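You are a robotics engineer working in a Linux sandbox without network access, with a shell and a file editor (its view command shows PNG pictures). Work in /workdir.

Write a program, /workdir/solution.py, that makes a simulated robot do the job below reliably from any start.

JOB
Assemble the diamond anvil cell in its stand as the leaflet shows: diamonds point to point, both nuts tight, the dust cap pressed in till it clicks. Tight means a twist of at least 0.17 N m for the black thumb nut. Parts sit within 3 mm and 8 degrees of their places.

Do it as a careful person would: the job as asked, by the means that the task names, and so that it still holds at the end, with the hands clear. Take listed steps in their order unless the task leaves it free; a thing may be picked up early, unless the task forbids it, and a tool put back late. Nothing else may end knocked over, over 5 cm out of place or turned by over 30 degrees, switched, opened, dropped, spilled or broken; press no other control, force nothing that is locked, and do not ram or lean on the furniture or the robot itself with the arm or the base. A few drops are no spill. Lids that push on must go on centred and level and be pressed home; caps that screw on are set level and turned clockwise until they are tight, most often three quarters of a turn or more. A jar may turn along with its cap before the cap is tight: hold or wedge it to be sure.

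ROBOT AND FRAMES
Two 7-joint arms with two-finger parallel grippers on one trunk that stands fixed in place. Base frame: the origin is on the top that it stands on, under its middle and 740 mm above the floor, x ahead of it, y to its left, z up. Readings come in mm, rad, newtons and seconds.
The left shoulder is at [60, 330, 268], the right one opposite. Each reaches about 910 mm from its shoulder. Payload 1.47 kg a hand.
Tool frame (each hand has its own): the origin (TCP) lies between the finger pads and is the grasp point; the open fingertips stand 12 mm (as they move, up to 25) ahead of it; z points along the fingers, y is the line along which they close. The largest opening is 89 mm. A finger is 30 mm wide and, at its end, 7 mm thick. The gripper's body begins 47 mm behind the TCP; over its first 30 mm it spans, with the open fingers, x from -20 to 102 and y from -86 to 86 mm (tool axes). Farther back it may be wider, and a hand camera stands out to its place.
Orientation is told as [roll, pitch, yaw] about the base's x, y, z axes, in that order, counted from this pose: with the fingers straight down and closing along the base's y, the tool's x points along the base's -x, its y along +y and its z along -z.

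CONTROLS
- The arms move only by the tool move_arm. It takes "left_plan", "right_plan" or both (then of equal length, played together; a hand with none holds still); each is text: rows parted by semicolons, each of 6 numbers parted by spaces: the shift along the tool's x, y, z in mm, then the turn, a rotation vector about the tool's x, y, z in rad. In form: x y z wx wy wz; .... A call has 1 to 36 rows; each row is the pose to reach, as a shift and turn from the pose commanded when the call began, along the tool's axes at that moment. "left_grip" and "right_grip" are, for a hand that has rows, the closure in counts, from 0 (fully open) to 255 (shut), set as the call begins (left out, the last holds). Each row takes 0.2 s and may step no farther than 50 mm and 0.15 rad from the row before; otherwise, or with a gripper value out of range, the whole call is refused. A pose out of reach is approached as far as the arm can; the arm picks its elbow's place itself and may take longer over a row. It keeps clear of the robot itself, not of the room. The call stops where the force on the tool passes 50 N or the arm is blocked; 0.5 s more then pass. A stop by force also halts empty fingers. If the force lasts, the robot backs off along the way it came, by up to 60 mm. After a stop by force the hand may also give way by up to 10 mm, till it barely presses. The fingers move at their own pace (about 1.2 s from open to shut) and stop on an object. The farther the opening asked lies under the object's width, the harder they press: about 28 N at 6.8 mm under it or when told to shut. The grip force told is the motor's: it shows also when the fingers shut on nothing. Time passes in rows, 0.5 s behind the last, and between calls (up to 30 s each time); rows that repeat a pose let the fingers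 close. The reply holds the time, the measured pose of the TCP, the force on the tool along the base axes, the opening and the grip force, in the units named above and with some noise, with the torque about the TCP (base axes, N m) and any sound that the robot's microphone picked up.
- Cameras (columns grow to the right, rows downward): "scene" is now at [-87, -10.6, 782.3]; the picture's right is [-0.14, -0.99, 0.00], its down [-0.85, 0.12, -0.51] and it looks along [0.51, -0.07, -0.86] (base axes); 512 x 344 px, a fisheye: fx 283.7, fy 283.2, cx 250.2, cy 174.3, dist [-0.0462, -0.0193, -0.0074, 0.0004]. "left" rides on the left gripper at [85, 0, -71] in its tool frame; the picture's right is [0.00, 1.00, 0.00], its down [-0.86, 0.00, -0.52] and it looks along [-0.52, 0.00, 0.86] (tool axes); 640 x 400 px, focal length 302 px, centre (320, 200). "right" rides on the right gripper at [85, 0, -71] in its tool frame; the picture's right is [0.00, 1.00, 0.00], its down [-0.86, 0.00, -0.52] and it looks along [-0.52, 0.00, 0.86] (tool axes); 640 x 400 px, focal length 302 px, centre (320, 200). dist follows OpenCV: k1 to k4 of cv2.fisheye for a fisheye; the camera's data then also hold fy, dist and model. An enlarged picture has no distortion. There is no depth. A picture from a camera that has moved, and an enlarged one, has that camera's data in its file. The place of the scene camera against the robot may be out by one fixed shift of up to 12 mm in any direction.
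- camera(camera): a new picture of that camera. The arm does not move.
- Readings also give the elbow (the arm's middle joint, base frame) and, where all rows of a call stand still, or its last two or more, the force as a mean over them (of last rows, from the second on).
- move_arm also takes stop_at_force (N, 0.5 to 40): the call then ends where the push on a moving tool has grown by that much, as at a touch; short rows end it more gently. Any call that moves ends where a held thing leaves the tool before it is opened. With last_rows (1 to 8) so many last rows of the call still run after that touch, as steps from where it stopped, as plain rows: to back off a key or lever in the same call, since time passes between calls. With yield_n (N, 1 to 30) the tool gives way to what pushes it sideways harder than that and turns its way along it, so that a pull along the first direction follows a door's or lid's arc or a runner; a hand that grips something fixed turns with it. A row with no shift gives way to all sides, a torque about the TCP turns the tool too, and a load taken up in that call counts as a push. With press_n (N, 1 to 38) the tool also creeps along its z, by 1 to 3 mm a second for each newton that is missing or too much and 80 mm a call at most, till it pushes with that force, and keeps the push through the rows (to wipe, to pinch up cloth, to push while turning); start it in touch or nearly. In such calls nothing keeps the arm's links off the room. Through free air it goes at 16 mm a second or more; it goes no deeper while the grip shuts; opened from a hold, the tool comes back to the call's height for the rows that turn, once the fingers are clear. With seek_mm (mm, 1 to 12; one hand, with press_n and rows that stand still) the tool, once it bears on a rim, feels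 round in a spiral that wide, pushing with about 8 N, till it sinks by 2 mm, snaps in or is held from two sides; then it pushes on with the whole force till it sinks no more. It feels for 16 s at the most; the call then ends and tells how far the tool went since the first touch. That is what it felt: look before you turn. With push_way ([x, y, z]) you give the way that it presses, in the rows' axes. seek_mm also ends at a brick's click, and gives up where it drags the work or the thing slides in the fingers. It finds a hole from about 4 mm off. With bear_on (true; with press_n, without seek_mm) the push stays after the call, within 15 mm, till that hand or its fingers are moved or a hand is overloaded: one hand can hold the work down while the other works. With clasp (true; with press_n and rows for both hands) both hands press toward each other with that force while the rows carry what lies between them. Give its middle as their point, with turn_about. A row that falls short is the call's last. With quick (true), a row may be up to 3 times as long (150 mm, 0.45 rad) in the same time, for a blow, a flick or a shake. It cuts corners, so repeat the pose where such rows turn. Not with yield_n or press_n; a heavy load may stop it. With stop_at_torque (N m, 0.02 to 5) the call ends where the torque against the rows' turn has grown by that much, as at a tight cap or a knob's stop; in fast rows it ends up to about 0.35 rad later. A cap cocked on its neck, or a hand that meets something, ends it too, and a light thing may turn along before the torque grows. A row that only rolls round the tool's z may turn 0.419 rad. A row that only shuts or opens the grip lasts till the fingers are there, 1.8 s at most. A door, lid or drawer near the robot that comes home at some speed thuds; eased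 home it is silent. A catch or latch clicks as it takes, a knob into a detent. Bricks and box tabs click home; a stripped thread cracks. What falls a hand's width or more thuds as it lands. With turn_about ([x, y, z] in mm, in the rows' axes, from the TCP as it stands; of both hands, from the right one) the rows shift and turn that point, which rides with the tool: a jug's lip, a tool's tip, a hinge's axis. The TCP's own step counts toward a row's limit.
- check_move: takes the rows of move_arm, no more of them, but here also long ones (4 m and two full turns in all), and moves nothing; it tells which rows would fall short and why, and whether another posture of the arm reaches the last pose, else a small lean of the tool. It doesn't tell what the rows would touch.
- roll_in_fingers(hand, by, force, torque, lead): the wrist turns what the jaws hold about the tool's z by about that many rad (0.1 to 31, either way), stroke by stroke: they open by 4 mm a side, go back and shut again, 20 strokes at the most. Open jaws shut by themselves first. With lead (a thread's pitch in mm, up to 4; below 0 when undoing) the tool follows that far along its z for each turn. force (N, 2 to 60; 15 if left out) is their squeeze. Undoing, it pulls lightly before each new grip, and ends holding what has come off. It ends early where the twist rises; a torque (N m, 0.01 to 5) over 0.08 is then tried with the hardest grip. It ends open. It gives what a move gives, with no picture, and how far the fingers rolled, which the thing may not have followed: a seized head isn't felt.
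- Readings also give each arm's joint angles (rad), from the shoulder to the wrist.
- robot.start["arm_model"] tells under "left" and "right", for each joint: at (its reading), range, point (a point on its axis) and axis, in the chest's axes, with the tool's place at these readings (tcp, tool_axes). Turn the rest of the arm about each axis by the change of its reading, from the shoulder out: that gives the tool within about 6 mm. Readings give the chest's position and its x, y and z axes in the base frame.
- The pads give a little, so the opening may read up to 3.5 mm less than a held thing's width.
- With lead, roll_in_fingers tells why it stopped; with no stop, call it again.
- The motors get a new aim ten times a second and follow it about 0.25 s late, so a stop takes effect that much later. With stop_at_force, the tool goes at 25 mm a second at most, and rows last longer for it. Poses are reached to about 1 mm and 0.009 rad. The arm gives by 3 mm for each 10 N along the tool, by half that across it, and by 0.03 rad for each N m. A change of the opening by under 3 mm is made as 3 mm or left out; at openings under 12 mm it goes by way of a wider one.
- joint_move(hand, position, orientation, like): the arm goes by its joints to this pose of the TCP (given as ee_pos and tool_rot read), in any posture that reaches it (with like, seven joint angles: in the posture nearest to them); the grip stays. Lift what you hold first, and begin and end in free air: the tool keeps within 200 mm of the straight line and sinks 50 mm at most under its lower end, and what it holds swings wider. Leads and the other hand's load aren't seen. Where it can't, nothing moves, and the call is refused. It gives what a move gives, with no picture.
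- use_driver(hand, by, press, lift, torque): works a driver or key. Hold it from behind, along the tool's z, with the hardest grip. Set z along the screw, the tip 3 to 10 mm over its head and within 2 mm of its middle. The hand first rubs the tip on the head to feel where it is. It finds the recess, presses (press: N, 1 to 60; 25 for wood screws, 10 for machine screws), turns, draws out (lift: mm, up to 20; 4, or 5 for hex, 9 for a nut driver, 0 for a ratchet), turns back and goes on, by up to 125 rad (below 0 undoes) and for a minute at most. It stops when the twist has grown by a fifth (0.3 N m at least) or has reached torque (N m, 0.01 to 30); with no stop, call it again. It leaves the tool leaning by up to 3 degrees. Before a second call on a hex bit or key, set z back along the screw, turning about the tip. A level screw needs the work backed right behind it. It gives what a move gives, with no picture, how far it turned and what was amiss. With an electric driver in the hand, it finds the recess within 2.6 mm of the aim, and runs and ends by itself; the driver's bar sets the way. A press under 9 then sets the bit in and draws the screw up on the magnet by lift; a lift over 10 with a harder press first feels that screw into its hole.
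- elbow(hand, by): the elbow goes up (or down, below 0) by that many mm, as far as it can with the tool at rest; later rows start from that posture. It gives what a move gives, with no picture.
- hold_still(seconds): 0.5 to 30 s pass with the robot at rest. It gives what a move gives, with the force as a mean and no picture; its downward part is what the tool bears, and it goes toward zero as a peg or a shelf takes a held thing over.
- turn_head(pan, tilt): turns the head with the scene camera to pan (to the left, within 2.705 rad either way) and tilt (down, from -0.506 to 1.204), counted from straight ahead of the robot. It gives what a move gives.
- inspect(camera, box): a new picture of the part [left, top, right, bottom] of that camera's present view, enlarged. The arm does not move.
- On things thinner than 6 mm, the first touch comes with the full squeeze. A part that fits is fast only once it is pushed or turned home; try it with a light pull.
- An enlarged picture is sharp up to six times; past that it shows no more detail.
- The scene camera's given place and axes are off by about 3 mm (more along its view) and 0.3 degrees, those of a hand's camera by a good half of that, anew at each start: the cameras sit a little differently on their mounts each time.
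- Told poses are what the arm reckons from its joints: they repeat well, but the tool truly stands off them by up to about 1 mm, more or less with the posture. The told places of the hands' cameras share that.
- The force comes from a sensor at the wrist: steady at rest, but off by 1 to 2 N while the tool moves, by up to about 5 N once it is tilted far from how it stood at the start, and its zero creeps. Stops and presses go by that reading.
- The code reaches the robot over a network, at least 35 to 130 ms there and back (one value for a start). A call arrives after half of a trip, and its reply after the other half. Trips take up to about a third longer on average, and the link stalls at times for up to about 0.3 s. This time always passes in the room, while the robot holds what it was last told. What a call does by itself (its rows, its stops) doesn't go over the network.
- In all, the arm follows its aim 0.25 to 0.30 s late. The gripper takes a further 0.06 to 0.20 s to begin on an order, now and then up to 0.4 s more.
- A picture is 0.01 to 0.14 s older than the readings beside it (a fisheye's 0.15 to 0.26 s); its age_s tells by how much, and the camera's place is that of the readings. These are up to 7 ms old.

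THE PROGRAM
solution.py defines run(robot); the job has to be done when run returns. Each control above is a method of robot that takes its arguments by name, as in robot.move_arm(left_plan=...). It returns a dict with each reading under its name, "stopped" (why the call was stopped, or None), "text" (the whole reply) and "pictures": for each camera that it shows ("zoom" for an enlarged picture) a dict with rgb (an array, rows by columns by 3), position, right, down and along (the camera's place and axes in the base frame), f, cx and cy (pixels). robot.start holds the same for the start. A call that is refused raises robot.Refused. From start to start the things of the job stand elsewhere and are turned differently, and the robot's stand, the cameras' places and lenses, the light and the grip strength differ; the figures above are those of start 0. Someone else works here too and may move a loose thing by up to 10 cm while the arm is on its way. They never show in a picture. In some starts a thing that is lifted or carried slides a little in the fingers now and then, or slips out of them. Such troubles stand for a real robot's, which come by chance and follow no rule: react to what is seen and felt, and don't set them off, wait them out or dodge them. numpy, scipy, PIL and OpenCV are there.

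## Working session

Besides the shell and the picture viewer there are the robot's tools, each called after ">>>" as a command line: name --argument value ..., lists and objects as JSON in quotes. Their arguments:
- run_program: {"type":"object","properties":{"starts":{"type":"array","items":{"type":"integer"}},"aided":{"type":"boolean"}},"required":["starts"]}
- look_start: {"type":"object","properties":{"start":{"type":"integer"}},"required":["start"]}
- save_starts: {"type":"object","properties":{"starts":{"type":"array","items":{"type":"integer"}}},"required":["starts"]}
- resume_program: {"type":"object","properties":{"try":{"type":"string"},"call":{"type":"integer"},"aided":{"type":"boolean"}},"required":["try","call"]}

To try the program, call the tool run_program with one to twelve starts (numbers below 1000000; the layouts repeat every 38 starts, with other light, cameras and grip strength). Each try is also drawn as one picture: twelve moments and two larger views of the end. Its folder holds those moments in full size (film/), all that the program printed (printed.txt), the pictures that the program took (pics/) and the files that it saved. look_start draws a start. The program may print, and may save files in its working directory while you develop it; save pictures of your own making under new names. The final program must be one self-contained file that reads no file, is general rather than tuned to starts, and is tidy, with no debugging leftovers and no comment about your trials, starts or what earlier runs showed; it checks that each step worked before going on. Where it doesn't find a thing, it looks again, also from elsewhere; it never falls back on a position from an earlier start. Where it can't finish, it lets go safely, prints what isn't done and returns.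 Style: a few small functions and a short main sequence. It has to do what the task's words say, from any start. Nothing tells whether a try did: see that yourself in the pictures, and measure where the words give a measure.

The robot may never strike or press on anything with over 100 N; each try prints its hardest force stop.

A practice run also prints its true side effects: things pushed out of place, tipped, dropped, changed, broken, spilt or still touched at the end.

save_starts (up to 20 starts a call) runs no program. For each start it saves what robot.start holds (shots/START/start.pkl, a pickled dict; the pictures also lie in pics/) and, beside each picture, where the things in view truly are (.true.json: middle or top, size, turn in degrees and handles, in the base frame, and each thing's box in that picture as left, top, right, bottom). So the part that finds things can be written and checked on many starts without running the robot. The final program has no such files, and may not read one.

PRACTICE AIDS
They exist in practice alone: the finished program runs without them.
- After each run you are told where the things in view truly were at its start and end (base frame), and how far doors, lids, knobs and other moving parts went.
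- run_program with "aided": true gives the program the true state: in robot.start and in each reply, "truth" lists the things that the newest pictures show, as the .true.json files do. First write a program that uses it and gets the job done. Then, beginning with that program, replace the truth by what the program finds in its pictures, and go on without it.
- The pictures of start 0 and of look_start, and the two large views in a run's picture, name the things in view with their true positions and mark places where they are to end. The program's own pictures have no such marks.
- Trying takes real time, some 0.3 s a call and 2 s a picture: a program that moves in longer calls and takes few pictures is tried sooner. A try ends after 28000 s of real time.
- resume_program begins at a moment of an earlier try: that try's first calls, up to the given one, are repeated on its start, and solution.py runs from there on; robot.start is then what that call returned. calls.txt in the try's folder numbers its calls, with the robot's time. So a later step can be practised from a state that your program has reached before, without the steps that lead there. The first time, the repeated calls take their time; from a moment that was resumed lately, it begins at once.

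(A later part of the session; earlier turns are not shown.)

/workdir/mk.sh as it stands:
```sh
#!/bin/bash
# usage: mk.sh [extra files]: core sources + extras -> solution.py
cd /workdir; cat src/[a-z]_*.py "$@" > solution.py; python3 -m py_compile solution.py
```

```bash
cd /workdir && export OMP_NUM_THREADS=1 OPENBLAS_NUM_THREADS=1 && ./mk.sh && wc -l solution.py && python3 smoke.py; mkdir -p v/src_051 && cp src/* v/src_051/; ls runs/041_start* | head -30; ls runs/047_start135 | head
```

```text
1573 solution.py
long lines [] 1574
done 13 3 44s
runs/041_start54:
calls.txt
film.png
k_001_over.pkl
k_002_ex.pkl
k_003_ex.pkl
k_004_ex.pkl
k_005_ex.pkl
k_006_ex.pkl
k_007_ex.pkl
k_008_ex.pkl
k_009_ex.pkl
k_010_ex.pkl
k_011_ex.pkl
k_012_ex.pkl
k_013_ex.pkl
k_014_ex.pkl
k_015_ex.pkl
k_016_over.pkl
k_017_ex.pkl
k_018_ex.pkl
k_019_ex.pkl
k_020_held.pkl
k_021_stand.pkl
k_022_ex.pkl
k_023_ex.pkl
k_024_over.pkl
k_025_ex.pkl
k_026_ex.pkl
k_027_ex.pkl
calls.txt
film.png
k_001_over.pkl
k_002_ex.pkl
k_003_ex.pkl
k_004_ex.pkl
k_005_ex.pkl
k_006_ex.pkl
k_007_ex.pkl
k_008_ex.pkl
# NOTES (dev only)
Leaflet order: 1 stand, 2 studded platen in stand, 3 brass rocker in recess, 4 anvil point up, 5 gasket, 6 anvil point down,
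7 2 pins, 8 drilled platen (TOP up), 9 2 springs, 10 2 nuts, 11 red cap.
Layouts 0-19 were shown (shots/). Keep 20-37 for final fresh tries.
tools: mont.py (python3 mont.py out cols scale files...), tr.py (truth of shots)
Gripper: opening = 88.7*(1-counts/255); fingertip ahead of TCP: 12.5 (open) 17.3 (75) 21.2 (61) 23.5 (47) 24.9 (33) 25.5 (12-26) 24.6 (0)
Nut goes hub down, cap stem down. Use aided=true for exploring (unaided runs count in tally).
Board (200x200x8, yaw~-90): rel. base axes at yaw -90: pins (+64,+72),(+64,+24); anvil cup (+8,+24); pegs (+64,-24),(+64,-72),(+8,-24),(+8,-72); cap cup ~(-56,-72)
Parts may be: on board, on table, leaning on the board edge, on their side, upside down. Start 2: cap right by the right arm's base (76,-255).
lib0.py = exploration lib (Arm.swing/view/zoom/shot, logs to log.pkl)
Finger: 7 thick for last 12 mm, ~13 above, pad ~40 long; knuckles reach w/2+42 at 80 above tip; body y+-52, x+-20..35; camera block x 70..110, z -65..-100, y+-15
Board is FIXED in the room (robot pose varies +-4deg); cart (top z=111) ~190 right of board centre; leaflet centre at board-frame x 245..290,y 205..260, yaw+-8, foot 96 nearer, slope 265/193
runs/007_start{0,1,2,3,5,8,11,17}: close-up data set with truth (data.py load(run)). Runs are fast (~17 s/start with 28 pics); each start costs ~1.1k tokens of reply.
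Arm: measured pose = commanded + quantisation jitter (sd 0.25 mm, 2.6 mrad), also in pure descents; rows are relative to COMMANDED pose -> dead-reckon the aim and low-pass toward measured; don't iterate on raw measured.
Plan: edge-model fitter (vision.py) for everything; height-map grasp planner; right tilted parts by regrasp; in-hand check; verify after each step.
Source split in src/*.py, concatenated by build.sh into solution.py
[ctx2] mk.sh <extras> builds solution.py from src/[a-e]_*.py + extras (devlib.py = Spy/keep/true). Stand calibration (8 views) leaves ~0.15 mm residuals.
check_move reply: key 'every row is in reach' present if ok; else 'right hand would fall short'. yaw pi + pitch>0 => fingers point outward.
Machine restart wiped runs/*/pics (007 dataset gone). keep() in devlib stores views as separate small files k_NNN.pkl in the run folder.
```

```bash
cd /workdir; sync
```

```text
(no output)
```

>>> run_program --starts '[162,163,166,167,168,169,170,171,172,173,174,175]'

```text
start 162: the program ran to its end; ended at 1360 s after 584 calls; force stops 0; side effects: none; picture: runs/051_start162/film.png
truly, at the start (base frame, mm): blue loading stand middle [262.0, -57.0, 13.0], turned 115.0 degrees; studded platen middle [361.0, 97.0, 46.0], turned -170.0 degrees; drilled platen middle [216.0, 209.0, 13.0], turned -67.0 degrees; copper gasket ring middle [189.0, -280.0, 11.0], turned -132.0 degrees; guide pin middle [363.0, -189.0, 38.0], turned 89.0 degrees; blue spring stack middle [348.0, -293.0, 13.0], turned 54.0 degrees; guide pin middle [363.0, -237.0, 38.0], turned 89.0 degrees; black thumb nut middle [406.0, -354.0, 9.0], turned -27.0 degrees; black thumb nut middle [393.0, -301.0, 16.0], turned 37.0 degrees; sponge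 middle [515.0, -588.0, 126.0]; lint-free cloth middle [321.0, -584.0, 111.0], its own corners [[416.0, -649.0, 111.0], [387.0, -495.0, 112.0], [232.0, -521.0, 113.0], [261.0, -675.0, 111.0]], 100% lying open; anvil cell leaflet middle [584.0, -38.0, 133.0], turned -94.0 degrees; sponge middle [625.0, -589.0, 126.0]; lint-free cloth middle [319.0, -784.0, 111.0], its own corners [[405.0, -860.0, 114.0], [395.0, -703.0, 111.0], [238.0, -710.0, 112.0], [248.0, -867.0, 111.0]], 100% lying open; platen board middle [316.0, 132.0, 4.0], turned -95.0 degrees; service report middle [562.0, -789.0, 110.0], its own corners [[452.0, -723.0, 110.0], [463.0, -870.0, 110.0], [673.0, -855.0, 110.0], [662.0, -707.0, 111.0]], 100% lying open
truly, at the end (base frame, mm): blue loading stand middle [262.0, -57.0, 13.0], turned 115.0 degrees; studded platen middle [263.0, -57.0, 57.0], turned 115.0 degrees; drilled platen middle [264.0, -57.0, 71.0], turned -65.0 degrees; guide pin middle [285.0, -65.0, 52.0], turned 120.0 degrees; blue spring stack middle [277.0, -88.0, 82.0], turned 89.0 degrees; guide pin middle [241.0, -50.0, 52.0], turned 131.0 degrees; black thumb nut middle [248.0, -26.0, 94.0], turned 45.0 degrees; black thumb nut middle [277.0, -88.0, 94.0], turned 59.0 degrees; red dust cap middle [264.0, -57.0, 81.0], turned 136.0 degrees; lint-free cloth middle [321.0, -584.0, 111.0], its own corners [[416.0, -649.0, 111.0], [387.0, -495.0, 112.0], [232.0, -521.0, 113.0], [261.0, -675.0, 111.0]], 100% lying open; sponge middle [515.0, -588.0, 126.0]; blue lab t-shirt middle [493.0, 350.0, 48.0], its own corners (two of the hem, then the upper outer ends) [[486.0, 444.0, 8.0], [512.0, 340.0, 6.0], [365.0, 432.0, 16.0], [554.0, 419.0, 5.0]], the middle of its top edge [459.0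, 240.0, 8.0], 12% lying open; laundry basket middle [471.0, 342.0, 45.0], turned 179.0 degrees; platen board middle [316.0, 132.0, 4.0], turned -95.0 degrees; lint-free cloth middle [319.0, -784.0, 111.0], its own corners [[405.0, -860.0, 114.0], [395.0, -703.0, 111.0], [238.0, -710.0, 112.0], [248.0, -867.0, 111.0]], 100% lying open; sponge middle [625.0, -589.0, 126.0]

start 163: the program ran to its end; ended at 1529 s after 681 calls; force stops 0; side effects: none; picture: runs/051_start163/film.png
truly, at the start (base frame, mm): blue loading stand middle [303.0, -53.0, 13.0], turned 83.0 degrees; studded platen middle [313.0, 135.0, 46.0], turned 109.0 degrees; drilled platen middle [166.0, 151.0, 14.0], turned 147.0 degrees; diamond anvil middle [263.0, -237.0, 18.0], turned 92.0 degrees; guide pin middle [318.0, -187.0, 38.0], turned 92.0 degrees; blue spring stack middle [371.0, -371.0, 5.0], turned 177.0 degrees; guide pin middle [319.0, -235.0, 38.0], turned 92.0 degrees; blue spring stack middle [313.0, -326.0, 13.0], turned 148.0 degrees; black thumb nut middle [365.0, -323.0, 12.0], turned 83.0 degrees; black thumb nut middle [364.0, -273.0, 11.0], turned -160.0 degrees; anvil cell leaflet middle [508.0, -22.0, 133.0], turned -96.0 degrees; lint-free cloth middle [293.0, -584.0, 111.0], its own corners [[390.0, -644.0, 111.0], [354.0, -491.0, 112.0], [201.0, -524.0, 113.0], [236.0, -677.0, 111.0]], 100% lying open; sponge middle [486.0, -579.0, 126.0]; sponge middle [596.0, -576.0, 126.0]; anvil board middle [256.0, -261.0, 11.0], turned -88.0 degrees; platen board middle [241.0, 136.0, 4.0], turned -93.0 degrees
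truly, at the end (base frame, mm): blue loading stand middle [302.0, -52.0, 13.0], turned 83.0 degrees; studded platen middle [303.0, -52.0, 57.0], turned 83.0 degrees; drilled platen middle [302.0, -52.0, 71.0], turned 83.0 degrees; guide pin middle [288.0, -33.0, 52.0], turned 116.0 degrees; blue spring stack middle [298.0, -86.0, 82.0], turned 104.0 degrees; guide pin middle [317.0, -71.0, 52.0], turned 97.0 degrees; blue spring stack middle [306.0, -19.0, 82.0], turned -150.0 degrees; black thumb nut middle [299.0, -86.0, 94.0], turned 115.0 degrees; black thumb nut middle [307.0, -18.0, 94.0], turned 108.0 degrees; red dust cap middle [302.0, -52.0, 81.0], turned 111.0 degrees; lint-free cloth middle [293.0, -584.0, 111.0], its own corners [[390.0, -644.0, 111.0], [354.0, -491.0, 112.0], [201.0, -524.0, 113.0], [236.0, -677.0, 111.0]], 100% lying open; blue lab t-shirt middle [424.0, 358.0, 48.0], its own corners (two of the hem, then the upper outer ends) [[413.0, 451.0, 8.0], [444.0, 348.0, 6.0], [292.0, 433.0, 16.0], [482.0, 429.0, 5.0]], the middle of its top edge [395.0, 246.0, 8.0], 12% lying open; sponge middle [486.0, -579.0, 126.0]; laundry basket middle [402.0, 349.0, 45.0], turned -178.0 degrees; sponge middle [596.0, -576.0, 126.0]; platen board middle [241.0, 136.0, 4.0], turned -93.0 degrees
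copper gasket: the fingers did not close on it

start 166: the program ran to its end; ended at 1394 s after 608 calls; force stops 0; side effects: none; picture: runs/051_start166/film.png
truly, at the start (base frame, mm): blue loading stand middle [288.0, -163.0, 13.0], turned -10.0 degrees; studded platen middle [363.0, 34.0, 46.0], turned -141.0 degrees; drilled platen middle [197.0, -27.0, 13.0], turned 47.0 degrees; diamond anvil middle [282.0, -324.0, 18.0], turned 84.0 degrees; copper gasket ring middle [178.0, -230.0, 11.0], turned -5.0 degrees; guide pin middle [342.0, -282.0, 38.0], turned 84.0 degrees; blue spring stack middle [385.0, -253.0, 9.0], turned -84.0 degrees; guide pin middle [337.0, -330.0, 38.0], turned 84.0 degrees; blue spring stack middle [360.0, -430.0, 13.0], turned 78.0 degrees; black thumb nut middle [333.0, -378.0, 16.0], turned 84.0 degrees; black thumb nut middle [435.0, -446.0, 8.0], turned 3.0 degrees; lint-free cloth middle [267.0, -672.0, 111.0], its own corners [[355.0, -745.0, 111.0], [339.0, -588.0, 112.0], [183.0, -601.0, 113.0], [198.0, -757.0, 111.0]], 100% lying open; sponge middle [459.0, -692.0, 126.0]; anvil cell leaflet middle [562.0, -180.0, 133.0], turned -97.0 degrees; sponge middle [569.0, -703.0, 126.0]; platen board middle [308.0, 27.0, 4.0], turned -99.0 degrees
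truly, at the end (base frame, mm): blue loading stand middle [288.0, -163.0, 13.0], turned -10.0 degrees; brass rocker middle [289.0, -163.0, 33.0], turned -114.0 degrees; diamond anvil middle [290.0, -162.0, 44.0], turned 149.0 degrees; studded platen middle [289.0, -162.0, 57.0], turned 170.0 degrees; drilled platen middle [290.0, -162.0, 71.0], turned -11.0 degrees; copper gasket ring middle [290.0, -162.0, 52.0], turned -20.0 degrees; guide pin middle [308.0, -149.0, 52.0], turned 35.0 degrees; blue spring stack middle [323.0, -169.0, 82.0], turned 25.0 degrees; guide pin middle [270.0, -176.0, 52.0], turned -175.0 degrees; blue spring stack middle [256.0, -156.0, 82.0], turned -143.0 degrees; black thumb nut middle [322.0, -168.0, 94.0], turned 101.0 degrees; black thumb nut middle [255.0, -157.0, 94.0], turned 46.0 degrees; red dust cap middle [290.0, -162.0, 81.0], turned -49.0 degrees; lint-free cloth middle [267.0, -672.0, 111.0], its own corners [[355.0, -745.0, 111.0], [339.0, -588.0, 112.0], [183.0, -601.0, 113.0], [198.0, -757.0, 111.0]], 100% lying open; sponge middle [459.0, -692.0, 126.0]; blue lab t-shirt middle [517.0, 245.0, 48.0], its own corners (two of the hem, then the upper outer ends) [[518.0, 339.0, 8.0], [535.0, 233.0, 6.0], [396.0, 337.0, 16.0], [583.0, 308.0, 5.0]], the middle of its top edge [474.0, 138.0, 8.0], 12% lying open

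start 167: the program ran to its end; ended at 1290 s after 575 calls; force stops 0; side effects: none; picture: runs/051_start167/film.png
truly, at the start (base frame, mm): blue loading stand middle [310.0, -52.0, 13.0], turned -6.0 degrees; brass rocker middle [188.0, -155.0, 6.0], turned 47.0 degrees; studded platen middle [382.0, 119.0, 46.0], turned 92.0 degrees; drilled platen middle [268.0, 191.0, 13.0], turned 65.0 degrees; copper gasket ring middle [232.0, -248.0, 15.0], turned -126.0 degrees; guide pin middle [371.0, -184.0, 38.0], turned 90.0 degrees; blue spring stack middle [401.0, -279.0, 13.0], turned -1.0 degrees; guide pin middle [370.0, -232.0, 38.0], turned 90.0 degrees; black thumb nut middle [352.0, -293.0, 16.0], turned -24.0 degrees; black thumb nut middle [378.0, -353.0, 16.0], turned 35.0 degrees; red dust cap middle [209.0, -347.0, 17.0], turned 167.0 degrees; sponge middle [480.0, -601.0, 126.0]; sponge middle [589.0, -611.0, 126.0]; anvil cell leaflet middle [591.0, -81.0, 133.0], turned -94.0 degrees; lint-free cloth middle [287.0, -581.0, 111.0], its own corners [[376.0, -654.0, 111.0], [359.0, -497.0, 112.0], [203.0, -511.0, 113.0], [219.0, -667.0, 111.0]], 100% lying open; anvil board middle [306.0, -255.0, 11.0], turned -90.0 degrees
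truly, at the end (base frame, mm): blue loading stand middle [310.0, -52.0, 13.0], turned -6.0 degrees; studded platen middle [310.0, -52.0, 57.0], turned 174.0 degrees; drilled platen middle [311.0, -52.0, 71.0], turned -7.0 degrees; guide pin middle [329.0, -37.0, 52.0], turned 36.0 degrees; blue spring stack middle [345.0, -56.0, 82.0], turned 91.0 degrees; guide pin middle [292.0, -67.0, 52.0], turned -170.0 degrees; blue spring stack middle [277.0, -48.0, 82.0], turned 14.0 degrees; black thumb nut middle [344.0, -56.0, 94.0], turned -31.0 degrees; black thumb nut middle [276.0, -48.0, 94.0], turned -2.0 degrees; red dust cap middle [311.0, -52.0, 81.0], turned 169.0 degrees; lint-free cloth middle [287.0, -581.0, 111.0], its own corners [[376.0, -654.0, 111.0], [359.0, -497.0, 112.0], [203.0, -511.0, 113.0], [219.0, -667.0, 111.0]], 100% lying open; sponge middle [480.0, -601.0, 126.0]; blue lab t-shirt middle [535.0, 336.0, 48.0], its own corners (two of the hem, then the upper outer ends) [[536.0, 430.0, 8.0], [553.0, 324.0, 6.0], [413.0, 428.0, 16.0], [601.0, 399.0, 5.0]], the middle of its top edge [492.0, 229.0, 8.0], 12% lying open; laundry basket middle [512.0, 330.0, 45.0], turned 175.0 degrees; sponge middle [589.0, -611.0, 126.0]; platen board middle [324.0, 117.0, 4.0], turned -88.0 degrees

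start 168: the program ran to its end; ended at 1357 s after 583 calls; force stops 0; side effects: none; picture: runs/051_start168/film.png
truly, at the start (base frame, mm): blue loading stand middle [339.0, -50.0, 13.0], turned -68.0 degrees; studded platen middle [354.0, 164.0, 46.0], turned -126.0 degrees; drilled platen middle [222.0, 173.0, 14.0], turned 66.0 degrees; diamond anvil middle [298.0, -231.0, 18.0], turned 86.0 degrees; copper gasket ring middle [203.0, -178.0, 15.0], turned -104.0 degrees; guide pin middle [357.0, -186.0, 38.0], turned 86.0 degrees; blue spring stack middle [341.0, -321.0, 13.0], turned -50.0 degrees; guide pin middle [354.0, -234.0, 38.0], turned 86.0 degrees; black thumb nut middle [387.0, -232.0, 16.0], turned -9.0 degrees; black thumb nut middle [375.0, -373.0, 8.0], turned -109.0 degrees; sponge middle [487.0, -592.0, 126.0]; lint-free cloth middle [294.0, -579.0, 111.0], its own corners [[385.0, -648.0, 111.0], [364.0, -492.0, 112.0], [208.0, -511.0, 113.0], [229.0, -667.0, 111.0]], 100% lying open; anvil cell leaflet middle [562.0, -42.0, 133.0], turned -85.0 degrees; sponge middle [597.0, -599.0, 126.0]; platen board middle [295.0, 139.0, 4.0], turned -101.0 degrees; anvil board middle [288.0, -254.0, 11.0], turned -94.0 degrees
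truly, at the end (base frame, mm): blue loading stand middle [339.0, -51.0, 13.0], turned -68.0 degrees; studded platen middle [339.0, -50.0, 57.0], turned -68.0 degrees; drilled platen middle [339.0, -50.0, 71.0], turned 111.0 degrees; guide pin middle [361.0, -60.0, 52.0], turned 97.0 degrees; blue spring stack middle [351.0, -81.0, 82.0], turned 59.0 degrees; guide pin middle [318.0, -41.0, 52.0], turned 127.0 degrees; blue spring stack middle [327.0, -18.0, 82.0], turned 2.0 degrees; black thumb nut middle [352.0, -81.0, 94.0], turned -14.0 degrees; black thumb nut middle [327.0, -18.0, 94.0], turned -118.0 degrees; red dust cap middle [339.0, -50.0, 81.0], turned 158.0 degrees; lint-free cloth middle [294.0, -579.0, 111.0], its own corners [[385.0, -648.0, 111.0], [364.0, -492.0, 112.0], [208.0, -511.0, 113.0], [229.0, -667.0, 111.0]], 100% lying open; sponge middle [487.0, -592.0, 126.0]; blue lab t-shirt middle [514.0, 346.0, 48.0], its own corners (two of the hem, then the upper outer ends) [[512.0, 440.0, 8.0], [532.0, 334.0, 6.0], [389.0, 434.0, 16.0], [578.0, 411.0, 5.0]], the middle of its top edge [474.0, 237.0, 8.0], 12% lying open; laundry basket middle [491.0, 339.0, 45.0], turned 176.0 degrees; platen board middle [295.0, 139.0, 4.0], turned -101.0 degrees; sponge middle [597.0, -599.0, 126.0]

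start 169: the program ran to its end; ended at 2003 s after 973 calls; force stops 0; side effects: none; picture: runs/051_start169/film.png
truly, at the start (base frame, mm): blue loading stand middle [374.0, -76.0, 13.0], turned -75.0 degrees; diamond anvil middle [337.0, -160.0, 8.0], turned 175.0 degrees; studded platen middle [386.0, 89.0, 46.0], turned 140.0 degrees; drilled platen middle [226.0, 173.0, 11.0], turned -76.0 degrees; copper gasket ring middle [263.0, -249.0, 15.0], turned 40.0 degrees; guide pin middle [382.0, -213.0, 38.0], turned 86.0 degrees; blue spring stack middle [421.0, -319.0, 7.0], turned -95.0 degrees; guide pin middle [379.0, -261.0, 38.0], turned 86.0 degrees; blue spring stack middle [428.0, -228.0, 5.0], turned 122.0 degrees; black thumb nut middle [376.0, -309.0, 16.0], turned 86.0 degrees; black thumb nut middle [389.0, -393.0, 11.0], turned -156.0 degrees; anvil cell leaflet middle [575.0, -45.0, 133.0], turned -92.0 degrees; sponge middle [511.0, -620.0, 126.0]; lint-free cloth middle [318.0, -605.0, 111.0], its own corners [[408.0, -675.0, 111.0], [388.0, -519.0, 112.0], [232.0, -536.0, 113.0], [252.0, -692.0, 111.0]], 100% lying open; sponge middle [620.0, -627.0, 126.0]; platen board middle [340.0, 109.0, 4.0], turned -94.0 degrees
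truly, at the end (base frame, mm): blue loading stand middle [375.0, -76.0, 13.0], turned -75.0 degrees; studded platen middle [375.0, -76.0, 57.0], turned 105.0 degrees; drilled platen middle [375.0, -76.0, 71.0], turned -76.0 degrees; guide pin middle [395.0, -88.0, 52.0], turned 120.0 degrees; blue spring stack middle [367.0, -43.0, 82.0], turned 179.0 degrees; guide pin middle [355.0, -65.0, 52.0], turned 120.0 degrees; blue spring stack middle [384.0, -110.0, 82.0], turned 173.0 degrees; black thumb nut middle [384.0, -109.0, 94.0], turned 74.0 degrees; black thumb nut middle [366.0, -43.0, 94.0], turned -110.0 degrees; red dust cap middle [375.0, -76.0, 81.0], turned -80.0 degrees; lint-free cloth middle [318.0, -605.0, 111.0], its own corners [[408.0, -675.0, 111.0], [388.0, -519.0, 112.0], [232.0, -536.0, 113.0], [252.0, -692.0, 111.0]], 100% lying open; sponge middle [511.0, -620.0, 126.0]; blue lab t-shirt middle [543.0, 318.0, 48.0], its own corners (two of the hem, then the upper outer ends) [[541.0, 413.0, 8.0], [561.0, 307.0, 6.0], [419.0, 407.0, 16.0], [607.0, 383.0, 5.0]], the middle of its top edge [503.0, 210.0, 8.0], 12% lying open; laundry basket middle [520.0, 312.0, 45.0], turned 176.0 degrees; platen board middle [340.0, 109.0, 4.0], turned -94.0 degrees; lint-free cloth middle [304.0, -804.0, 111.0], its own corners [[385.0, -885.0, 114.0], [385.0, -727.0, 111.0], [227.0, -726.0, 112.0], [228.0, -883.0, 111.0]], 100% lying open
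studded platen: it has slipped from the fingers
drilled platen: it has slipped from the fingers
spring stack: the fingers did not close on it
spring stack: the fingers did not close on it
dust cap: it has slipped from the fingers

start 170: the program ran to its end; ended at 1429 s after 643 calls; force stops 0; side effects: none; picture: runs/051_start170/film.png
truly, at the start (base frame, mm): blue loading stand middle [335.0, -133.0, 13.0], turned 19.0 degrees; diamond anvil middle [278.0, -276.0, 16.0], turned -175.0 degrees; studded platen middle [334.0, 10.0, 46.0], turned -27.0 degrees; drilled platen middle [165.0, -37.0, 11.0], turned 123.0 degrees; diamond anvil middle [295.0, -306.0, 18.0], turned 94.0 degrees; copper gasket ring middle [214.0, -224.0, 11.0], turned -17.0 degrees; guide pin middle [348.0, -254.0, 38.0], turned 94.0 degrees; blue spring stack middle [315.0, -258.0, 13.0], turned -35.0 degrees; guide pin middle [351.0, -301.0, 38.0], turned 94.0 degrees; blue spring stack middle [403.0, -340.0, 5.0], turned -68.0 degrees; black thumb nut middle [400.0, -435.0, 8.0], turned -142.0 degrees; black thumb nut middle [330.0, -435.0, 11.0], turned -12.0 degrees; anvil cell leaflet middle [547.0, -51.0, 133.0], turned -88.0 degrees; lint-free cloth middle [340.0, -651.0, 111.0], its own corners [[439.0, -707.0, 111.0], [397.0, -556.0, 112.0], [245.0, -595.0, 113.0], [287.0, -747.0, 111.0]], 100% lying open; sponge middle [533.0, -638.0, 126.0]; anvil board middle [289.0, -330.0, 11.0], turned -86.0 degrees
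truly, at the end (base frame, mm): blue loading stand middle [335.0, -133.0, 13.0], turned 19.0 degrees; brass rocker middle [335.0, -132.0, 33.0], turned 124.0 degrees; studded platen middle [335.0, -133.0, 57.0], turned 19.0 degrees; drilled platen middle [335.0, -132.0, 71.0], turned 18.0 degrees; guide pin middle [346.0, -111.0, 52.0], turned 65.0 degrees; blue spring stack middle [368.0, -121.0, 82.0], turned -59.0 degrees; guide pin middle [325.0, -153.0, 52.0], turned 84.0 degrees; blue spring stack middle [303.0, -143.0, 82.0], turned -96.0 degrees; black thumb nut middle [367.0, -122.0, 94.0], turned 102.0 degrees; black thumb nut middle [303.0, -143.0, 94.0], turned -157.0 degrees; red dust cap middle [335.0, -132.0, 81.0], turned -113.0 degrees; blue lab t-shirt middle [430.0, 295.0, 48.0], its own corners (two of the hem, then the upper outer ends) [[415.0, 389.0, 8.0], [450.0, 286.0, 6.0], [295.0, 365.0, 16.0], [484.0, 369.0, 5.0]], the middle of its top edge [406.0, 182.0, 8.0], 12% lying open; lint-free cloth middle [340.0, -651.0, 111.0], its own corners [[439.0, -707.0, 111.0], [397.0, -556.0, 112.0], [245.0, -595.0, 113.0], [287.0, -747.0, 111.0]], 100% lying open; laundry basket middle [408.0, 285.0, 45.0], turned -176.0 degrees; sponge middle [533.0, -638.0, 126.0]; anvil board middle [289.0, -330.0, 11.0], turned -86.0 degrees
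brass rocker: the fingers did not close on it

start 171: the program ran to its end; ended at 1450 s after 646 calls; force stops 0; side effects: none; picture: runs/051_start171/film.png
truly, at the start (base frame, mm): blue loading stand middle [279.0, -23.0, 13.0], turned -28.0 degrees; diamond anvil middle [287.0, -130.0, 8.0], turned 8.0 degrees; studded platen middle [339.0, 140.0, 46.0], turned 109.0 degrees; drilled platen middle [215.0, 169.0, 14.0], turned -17.0 degrees; diamond anvil middle [274.0, -218.0, 18.0], turned 89.0 degrees; copper gasket ring middle [223.0, -261.0, 15.0], turned 3.0 degrees; guide pin middle [331.0, -172.0, 38.0], turned 89.0 degrees; blue spring stack middle [373.0, -336.0, 7.0], turned -95.0 degrees; guide pin middle [330.0, -220.0, 38.0], turned 89.0 degrees; blue spring stack middle [276.0, -354.0, 5.0], turned -17.0 degrees; black thumb nut middle [297.0, -172.0, 16.0], turned 126.0 degrees; black thumb nut middle [280.0, -276.0, 16.0], turned 108.0 degrees; anvil cell leaflet middle [542.0, -23.0, 133.0], turned -91.0 degrees; lint-free cloth middle [286.0, -566.0, 111.0], its own corners [[379.0, -632.0, 111.0], [352.0, -477.0, 112.0], [197.0, -502.0, 113.0], [224.0, -657.0, 111.0]], 100% lying open; sponge middle [479.0, -572.0, 126.0]; sponge middle [589.0, -574.0, 126.0]
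truly, at the end (base frame, mm): blue loading stand middle [278.0, -23.0, 13.0], turned -29.0 degrees; studded platen middle [278.0, -22.0, 57.0], turned 151.0 degrees; drilled platen middle [279.0, -22.0, 71.0], turned -30.0 degrees; diamond anvil middle [279.0, -22.0, 60.0], turned 31.0 degrees; guide pin middle [301.0, -16.0, 52.0], turned 149.0 degrees; blue spring stack middle [308.0, -39.0, 82.0], turned 6.0 degrees; guide pin middle [256.0, -28.0, 52.0], turned 162.0 degrees; blue spring stack middle [249.0, -5.0, 82.0], turned -13.0 degrees; black thumb nut middle [308.0, -39.0, 94.0], turned 110.0 degrees; black thumb nut middle [248.0, -5.0, 94.0], turned 73.0 degrees; red dust cap middle [279.0, -22.0, 81.0], turned 169.0 degrees; lint-free cloth middle [286.0, -566.0, 111.0], its own corners [[379.0, -632.0, 111.0], [352.0, -477.0, 112.0], [197.0, -502.0, 113.0], [224.0, -657.0, 111.0]], 100% lying open; sponge middle [479.0, -572.0, 126.0]; blue lab t-shirt middle [466.0, 367.0, 48.0], its own corners (two of the hem, then the upper outer ends) [[460.0, 461.0, 8.0], [485.0, 356.0, 6.0], [338.0, 450.0, 16.0], [527.0, 435.0, 5.0]], the middle of its top edge [431.0, 257.0, 8.0], 12% lying open; laundry basket middle [443.0, 359.0, 45.0], turned 179.0 degrees; sponge middle [589.0, -574.0, 126.0]
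thumb nut: there is no room for the hand

start 172: the program ran to its end; ended at 1526 s after 674 calls; force stops 0; side effects: none; picture: runs/051_start172/film.png
truly, at the start (base frame, mm): blue loading stand middle [325.0, -23.0, 13.0], turned 22.0 degrees; brass rocker middle [190.0, -165.0, 14.0], turned -129.0 degrees; studded platen middle [307.0, 172.0, 46.0], turned -21.0 degrees; drilled platen middle [167.0, 44.0, 11.0], turned -23.0 degrees; copper gasket ring middle [172.0, -221.0, 15.0], turned 43.0 degrees; black thumb nut middle [366.0, -293.0, 16.0], turned -7.0 degrees; black thumb nut middle [387.0, -365.0, 12.0], turned -127.0 degrees; sponge middle [500.0, -573.0, 126.0]; anvil cell leaflet middle [527.0, -13.0, 133.0], turned -90.0 degrees; lint-free cloth middle [307.0, -579.0, 111.0], its own corners [[404.0, -639.0, 111.0], [367.0, -486.0, 112.0], [214.0, -520.0, 113.0], [251.0, -673.0, 111.0]], 100% lying open; sponge middle [610.0, -569.0, 126.0]; anvil board middle [268.0, -257.0, 11.0], turned -88.0 degrees; service report middle [558.0, -771.0, 110.0], its own corners [[445.0, -711.0, 110.0], [463.0, -858.0, 110.0], [672.0, -831.0, 110.0], [653.0, -684.0, 111.0]], 100% lying open; platen board middle [252.0, 133.0, 4.0], turned -88.0 degrees; blue lab t-shirt middle [431.0, 363.0, 48.0], its own corners (two of the hem, then the upper outer ends) [[419.0, 457.0, 8.0], [450.0, 353.0, 6.0], [298.0, 438.0, 16.0], [488.0, 435.0, 5.0]], the middle of its top edge [403.0, 251.0, 8.0], 12% lying open; laundry basket middle [409.0, 354.0, 45.0], turned -178.0 degrees
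truly, at the end (base frame, mm): blue loading stand middle [325.0, -23.0, 13.0], turned 22.0 degrees; brass rocker middle [326.0, -22.0, 33.0], turned -158.0 degrees; studded platen middle [326.0, -22.0, 57.0], turned 22.0 degrees; drilled platen middle [326.0, -22.0, 71.0], turned 22.0 degrees; guide pin middle [335.0, -1.0, 52.0], turned 56.0 degrees; blue spring stack middle [357.0, -10.0, 82.0], turned 97.0 degrees; guide pin middle [317.0, -44.0, 52.0], turned 79.0 degrees; blue spring stack middle [294.0, -34.0, 82.0], turned 71.0 degrees; black thumb nut middle [357.0, -9.0, 94.0], turned 2.0 degrees; black thumb nut middle [294.0, -35.0, 94.0], turned 149.0 degrees; red dust cap middle [326.0, -22.0, 81.0], turned 3.0 degrees; lint-free cloth middle [307.0, -579.0, 111.0], its own corners [[404.0, -639.0, 111.0], [367.0, -486.0, 112.0], [214.0, -520.0, 113.0], [251.0, -673.0, 111.0]], 100% lying open; blue lab t-shirt middle [431.0, 363.0, 48.0], its own corners (two of the hem, then the upper outer ends) [[419.0, 457.0, 8.0], [450.0, 353.0, 6.0], [298.0, 438.0, 16.0], [488.0, 435.0, 5.0]], the middle of its top edge [403.0, 251.0, 8.0], 12% lying open; laundry basket middle [409.0, 354.0, 45.0], turned -178.0 degrees; sponge middle [500.0, -573.0, 126.0]; platen board middle [252.0, 133.0, 4.0], turned -88.0 degrees
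thumb nut: the fingers did not close on it

start 173: the program ran to its end; ended at 1703 s after 788 calls; force stops 0; side effects: none; picture: runs/051_start173/film.png
truly, at the start (base frame, mm): blue loading stand middle [280.0, -86.0, 13.0], turned -115.0 degrees; studded platen middle [352.0, 62.0, 46.0], turned 174.0 degrees; drilled platen middle [243.0, 121.0, 14.0], turned 112.0 degrees; diamond anvil middle [307.0, -278.0, 18.0], turned 86.0 degrees; copper gasket ring middle [241.0, -278.0, 15.0], turned 94.0 degrees; guide pin middle [367.0, -235.0, 38.0], turned 86.0 degrees; blue spring stack middle [397.0, -285.0, 13.0], turned -66.0 degrees; guide pin middle [363.0, -283.0, 38.0], turned 86.0 degrees; blue spring stack middle [300.0, -374.0, 13.0], turned 86.0 degrees; black thumb nut middle [359.0, -331.0, 16.0], turned 86.0 degrees; black thumb nut middle [406.0, -355.0, 8.0], turned -173.0 degrees; lint-free cloth middle [299.0, -626.0, 111.0], its own corners [[389.0, -697.0, 111.0], [370.0, -541.0, 112.0], [214.0, -557.0, 113.0], [232.0, -713.0, 111.0]], 100% lying open; anvil cell leaflet middle [574.0, -110.0, 133.0], turned -100.0 degrees; sponge middle [492.0, -643.0, 126.0]; platen board middle [319.0, 93.0, 4.0], turned -88.0 degrees; anvil board middle [297.0, -302.0, 11.0], turned -94.0 degrees
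truly, at the end (base frame, mm): blue loading stand middle [276.0, -87.0, 13.0], turned -114.0 degrees; studded platen middle [276.0, -86.0, 57.0], turned -113.0 degrees; drilled platen middle [277.0, -86.0, 71.0], turned 66.0 degrees; guide pin middle [268.0, -65.0, 52.0], turned 113.0 degrees; guide pin middle [285.0, -108.0, 52.0], turned 112.0 degrees; blue spring stack middle [262.0, -118.0, 82.0], turned 127.0 degrees; black thumb nut middle [290.0, -55.0, 94.0], turned 89.0 degrees; black thumb nut middle [263.0, -118.0, 94.0], turned -127.0 degrees; red dust cap middle [277.0, -86.0, 81.0], turned -69.0 degrees; lint-free cloth middle [299.0, -626.0, 111.0], its own corners [[389.0, -697.0, 111.0], [370.0, -541.0, 112.0], [214.0, -557.0, 113.0], [232.0, -713.0, 111.0]], 100% lying open; sponge middle [492.0, -643.0, 126.0]; blue lab t-shirt middle [532.0, 295.0, 48.0], its own corners (two of the hem, then the upper outer ends) [[531.0, 390.0, 8.0], [550.0, 283.0, 6.0], [409.0, 385.0, 16.0], [597.0, 360.0, 5.0]], the middle of its top edge [491.0, 187.0, 8.0], 12% lying open; laundry basket middle [509.0, 289.0, 45.0], turned 176.0 degrees; platen board middle [319.0, 93.0, 4.0], turned -88.0 degrees; sponge middle [601.0, -651.0, 126.0]; anvil board middle [297.0, -302.0, 11.0], turned -94.0 degrees
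studded platen: it has slipped from the fingers
studded platen: the stand is not where it was

start 174: the program ran to its end; ended at 1447 s after 658 calls; force stops 0; side effects: none; picture: runs/051_start174/film.png
truly, at the start (base frame, mm): blue loading stand middle [317.0, -41.0, 13.0], turned -167.0 degrees; studded platen middle [251.0, 216.0, 43.0], turned 0.0 degrees; drilled platen middle [322.0, 99.0, 14.0], turned -120.0 degrees; diamond anvil middle [356.0, -228.0, 18.0], turned 92.0 degrees; copper gasket ring middle [264.0, -262.0, 15.0], turned -71.0 degrees; guide pin middle [410.0, -178.0, 38.0], turned 92.0 degrees; blue spring stack middle [381.0, -138.0, 5.0], turned 9.0 degrees; guide pin middle [411.0, -226.0, 38.0], turned 92.0 degrees; blue spring stack middle [346.0, -278.0, 13.0], turned 94.0 degrees; black thumb nut middle [413.0, -274.0, 16.0], turned 92.0 degrees; black thumb nut middle [438.0, -140.0, 9.0], turned 47.0 degrees; red dust cap middle [324.0, -380.0, 9.0], turned 13.0 degrees; anvil cell leaflet middle [621.0, -20.0, 133.0], turned -89.0 degrees; lint-free cloth middle [383.0, -574.0, 111.0], its own corners [[480.0, -636.0, 111.0], [445.0, -482.0, 112.0], [291.0, -514.0, 113.0], [326.0, -668.0, 111.0]], 100% lying open; platen board middle [344.0, 141.0, 4.0], turned -85.0 degrees; anvil board middle [348.0, -252.0, 11.0], turned -88.0 degrees
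truly, at the end (base frame, mm): blue loading stand middle [317.0, -41.0, 13.0], turned -167.0 degrees; brass rocker middle [318.0, -40.0, 33.0], turned -111.0 degrees; diamond anvil middle [319.0, -39.0, 44.0], turned 13.0 degrees; studded platen middle [318.0, -40.0, 57.0], turned -167.0 degrees; drilled platen middle [318.0, -40.0, 71.0], turned 12.0 degrees; guide pin middle [331.0, -20.0, 52.0], turned 66.0 degrees; blue spring stack middle [352.0, -33.0, 82.0], turned -162.0 degrees; guide pin middle [306.0, -59.0, 52.0], turned 56.0 degrees; blue spring stack middle [285.0, -47.0, 82.0], turned 60.0 degrees; black thumb nut middle [351.0, -33.0, 94.0], turned 82.0 degrees; black thumb nut middle [285.0, -47.0, 94.0], turned 42.0 degrees; red dust cap middle [318.0, -40.0, 81.0], turned -53.0 degrees; lint-free cloth middle [383.0, -574.0, 111.0], its own corners [[480.0, -636.0, 111.0], [445.0, -482.0, 112.0], [291.0, -514.0, 113.0], [326.0, -668.0, 111.0]], 100% lying open; blue lab t-shirt middle [519.0, 366.0, 48.0], its own corners (two of the hem, then the upper outer ends) [[509.0, 460.0, 8.0], [539.0, 356.0, 6.0], [388.0, 443.0, 16.0], [577.0, 437.0, 5.0]], the middle of its top edge [490.0, 254.0, 8.0], 12% lying open; laundry basket middle [497.0, 357.0, 45.0], turned -178.0 degrees; sponge middle [577.0, -571.0, 126.0]
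studded platen: it has moved in the fingers
copper gasket: the fingers did not close on it

start 175: the program ran to its end; ended at 1459 s after 645 calls; force stops 0; side effects: none; picture: runs/051_start175/film.png
truly, at the start (base frame, mm): blue loading stand middle [384.0, -40.0, 13.0], turned -88.0 degrees; brass rocker middle [299.0, -182.0, 14.0], turned 93.0 degrees; diamond anvil middle [326.0, -232.0, 16.0], turned 58.0 degrees; studded platen middle [403.0, 100.0, 46.0], turned -94.0 degrees; drilled platen middle [235.0, 217.0, 11.0], turned 18.0 degrees; diamond anvil middle [357.0, -228.0, 18.0], turned 93.0 degrees; copper gasket ring middle [254.0, -228.0, 15.0], turned -72.0 degrees; guide pin middle [410.0, -177.0, 38.0], turned 93.0 degrees; blue spring stack middle [372.0, -140.0, 5.0], turned 104.0 degrees; guide pin middle [413.0, -225.0, 38.0], turned 93.0 degrees; blue spring stack middle [345.0, -308.0, 13.0], turned 71.0 degrees; black thumb nut middle [462.0, -222.0, 12.0], turned 96.0 degrees; black thumb nut middle [453.0, -159.0, 11.0], turned -77.0 degrees; red dust cap middle [286.0, -304.0, 17.0], turned -53.0 degrees; anvil cell leaflet middle [603.0, -54.0, 133.0], turned -85.0 degrees; platen board middle [330.0, 138.0, 4.0], turned -87.0 degrees
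truly, at the end (base frame, mm): blue loading stand middle [384.0, -40.0, 13.0], turned -88.0 degrees; studded platen middle [385.0, -40.0, 57.0], turned -88.0 degrees; drilled platen middle [385.0, -40.0, 71.0], turned 92.0 degrees; guide pin middle [402.0, -56.0, 52.0], turned 96.0 degrees; blue spring stack middle [386.0, -74.0, 82.0], turned -133.0 degrees; guide pin middle [368.0, -24.0, 52.0], turned 121.0 degrees; black thumb nut middle [383.0, -6.0, 94.0], turned 24.0 degrees; black thumb nut middle [386.0, -74.0, 94.0], turned 126.0 degrees; red dust cap middle [385.0, -40.0, 81.0], turned 36.0 degrees; lint-free cloth middle [393.0, -573.0, 111.0], its own corners [[491.0, -632.0, 111.0], [452.0, -480.0, 112.0], [299.0, -516.0, 113.0], [338.0, -668.0, 111.0]], 100% lying open; blue lab t-shirt middle [506.0, 370.0, 48.0], its own corners (two of the hem, then the upper outer ends) [[494.0, 464.0, 8.0], [526.0, 360.0, 6.0], [373.0, 443.0, 16.0], [563.0, 442.0, 5.0]], the middle of its top edge [480.0, 258.0, 8.0], 12% lying open; laundry basket middle [484.0, 361.0, 45.0], turned -177.0 degrees; sponge middle [586.0, -565.0, 126.0]; platen board middle [330.0, 138.0, 4.0], turned -87.0 degrees; lint-free cloth middle [403.0, -773.0, 111.0], its own corners [[493.0, -843.0, 114.0], [474.0, -687.0, 111.0], [317.0, -704.0, 112.0], [337.0, -860.0, 111.0]], 100% lying open; anvil board middle [350.0, -252.0, 11.0], turned -87.0 degrees
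```

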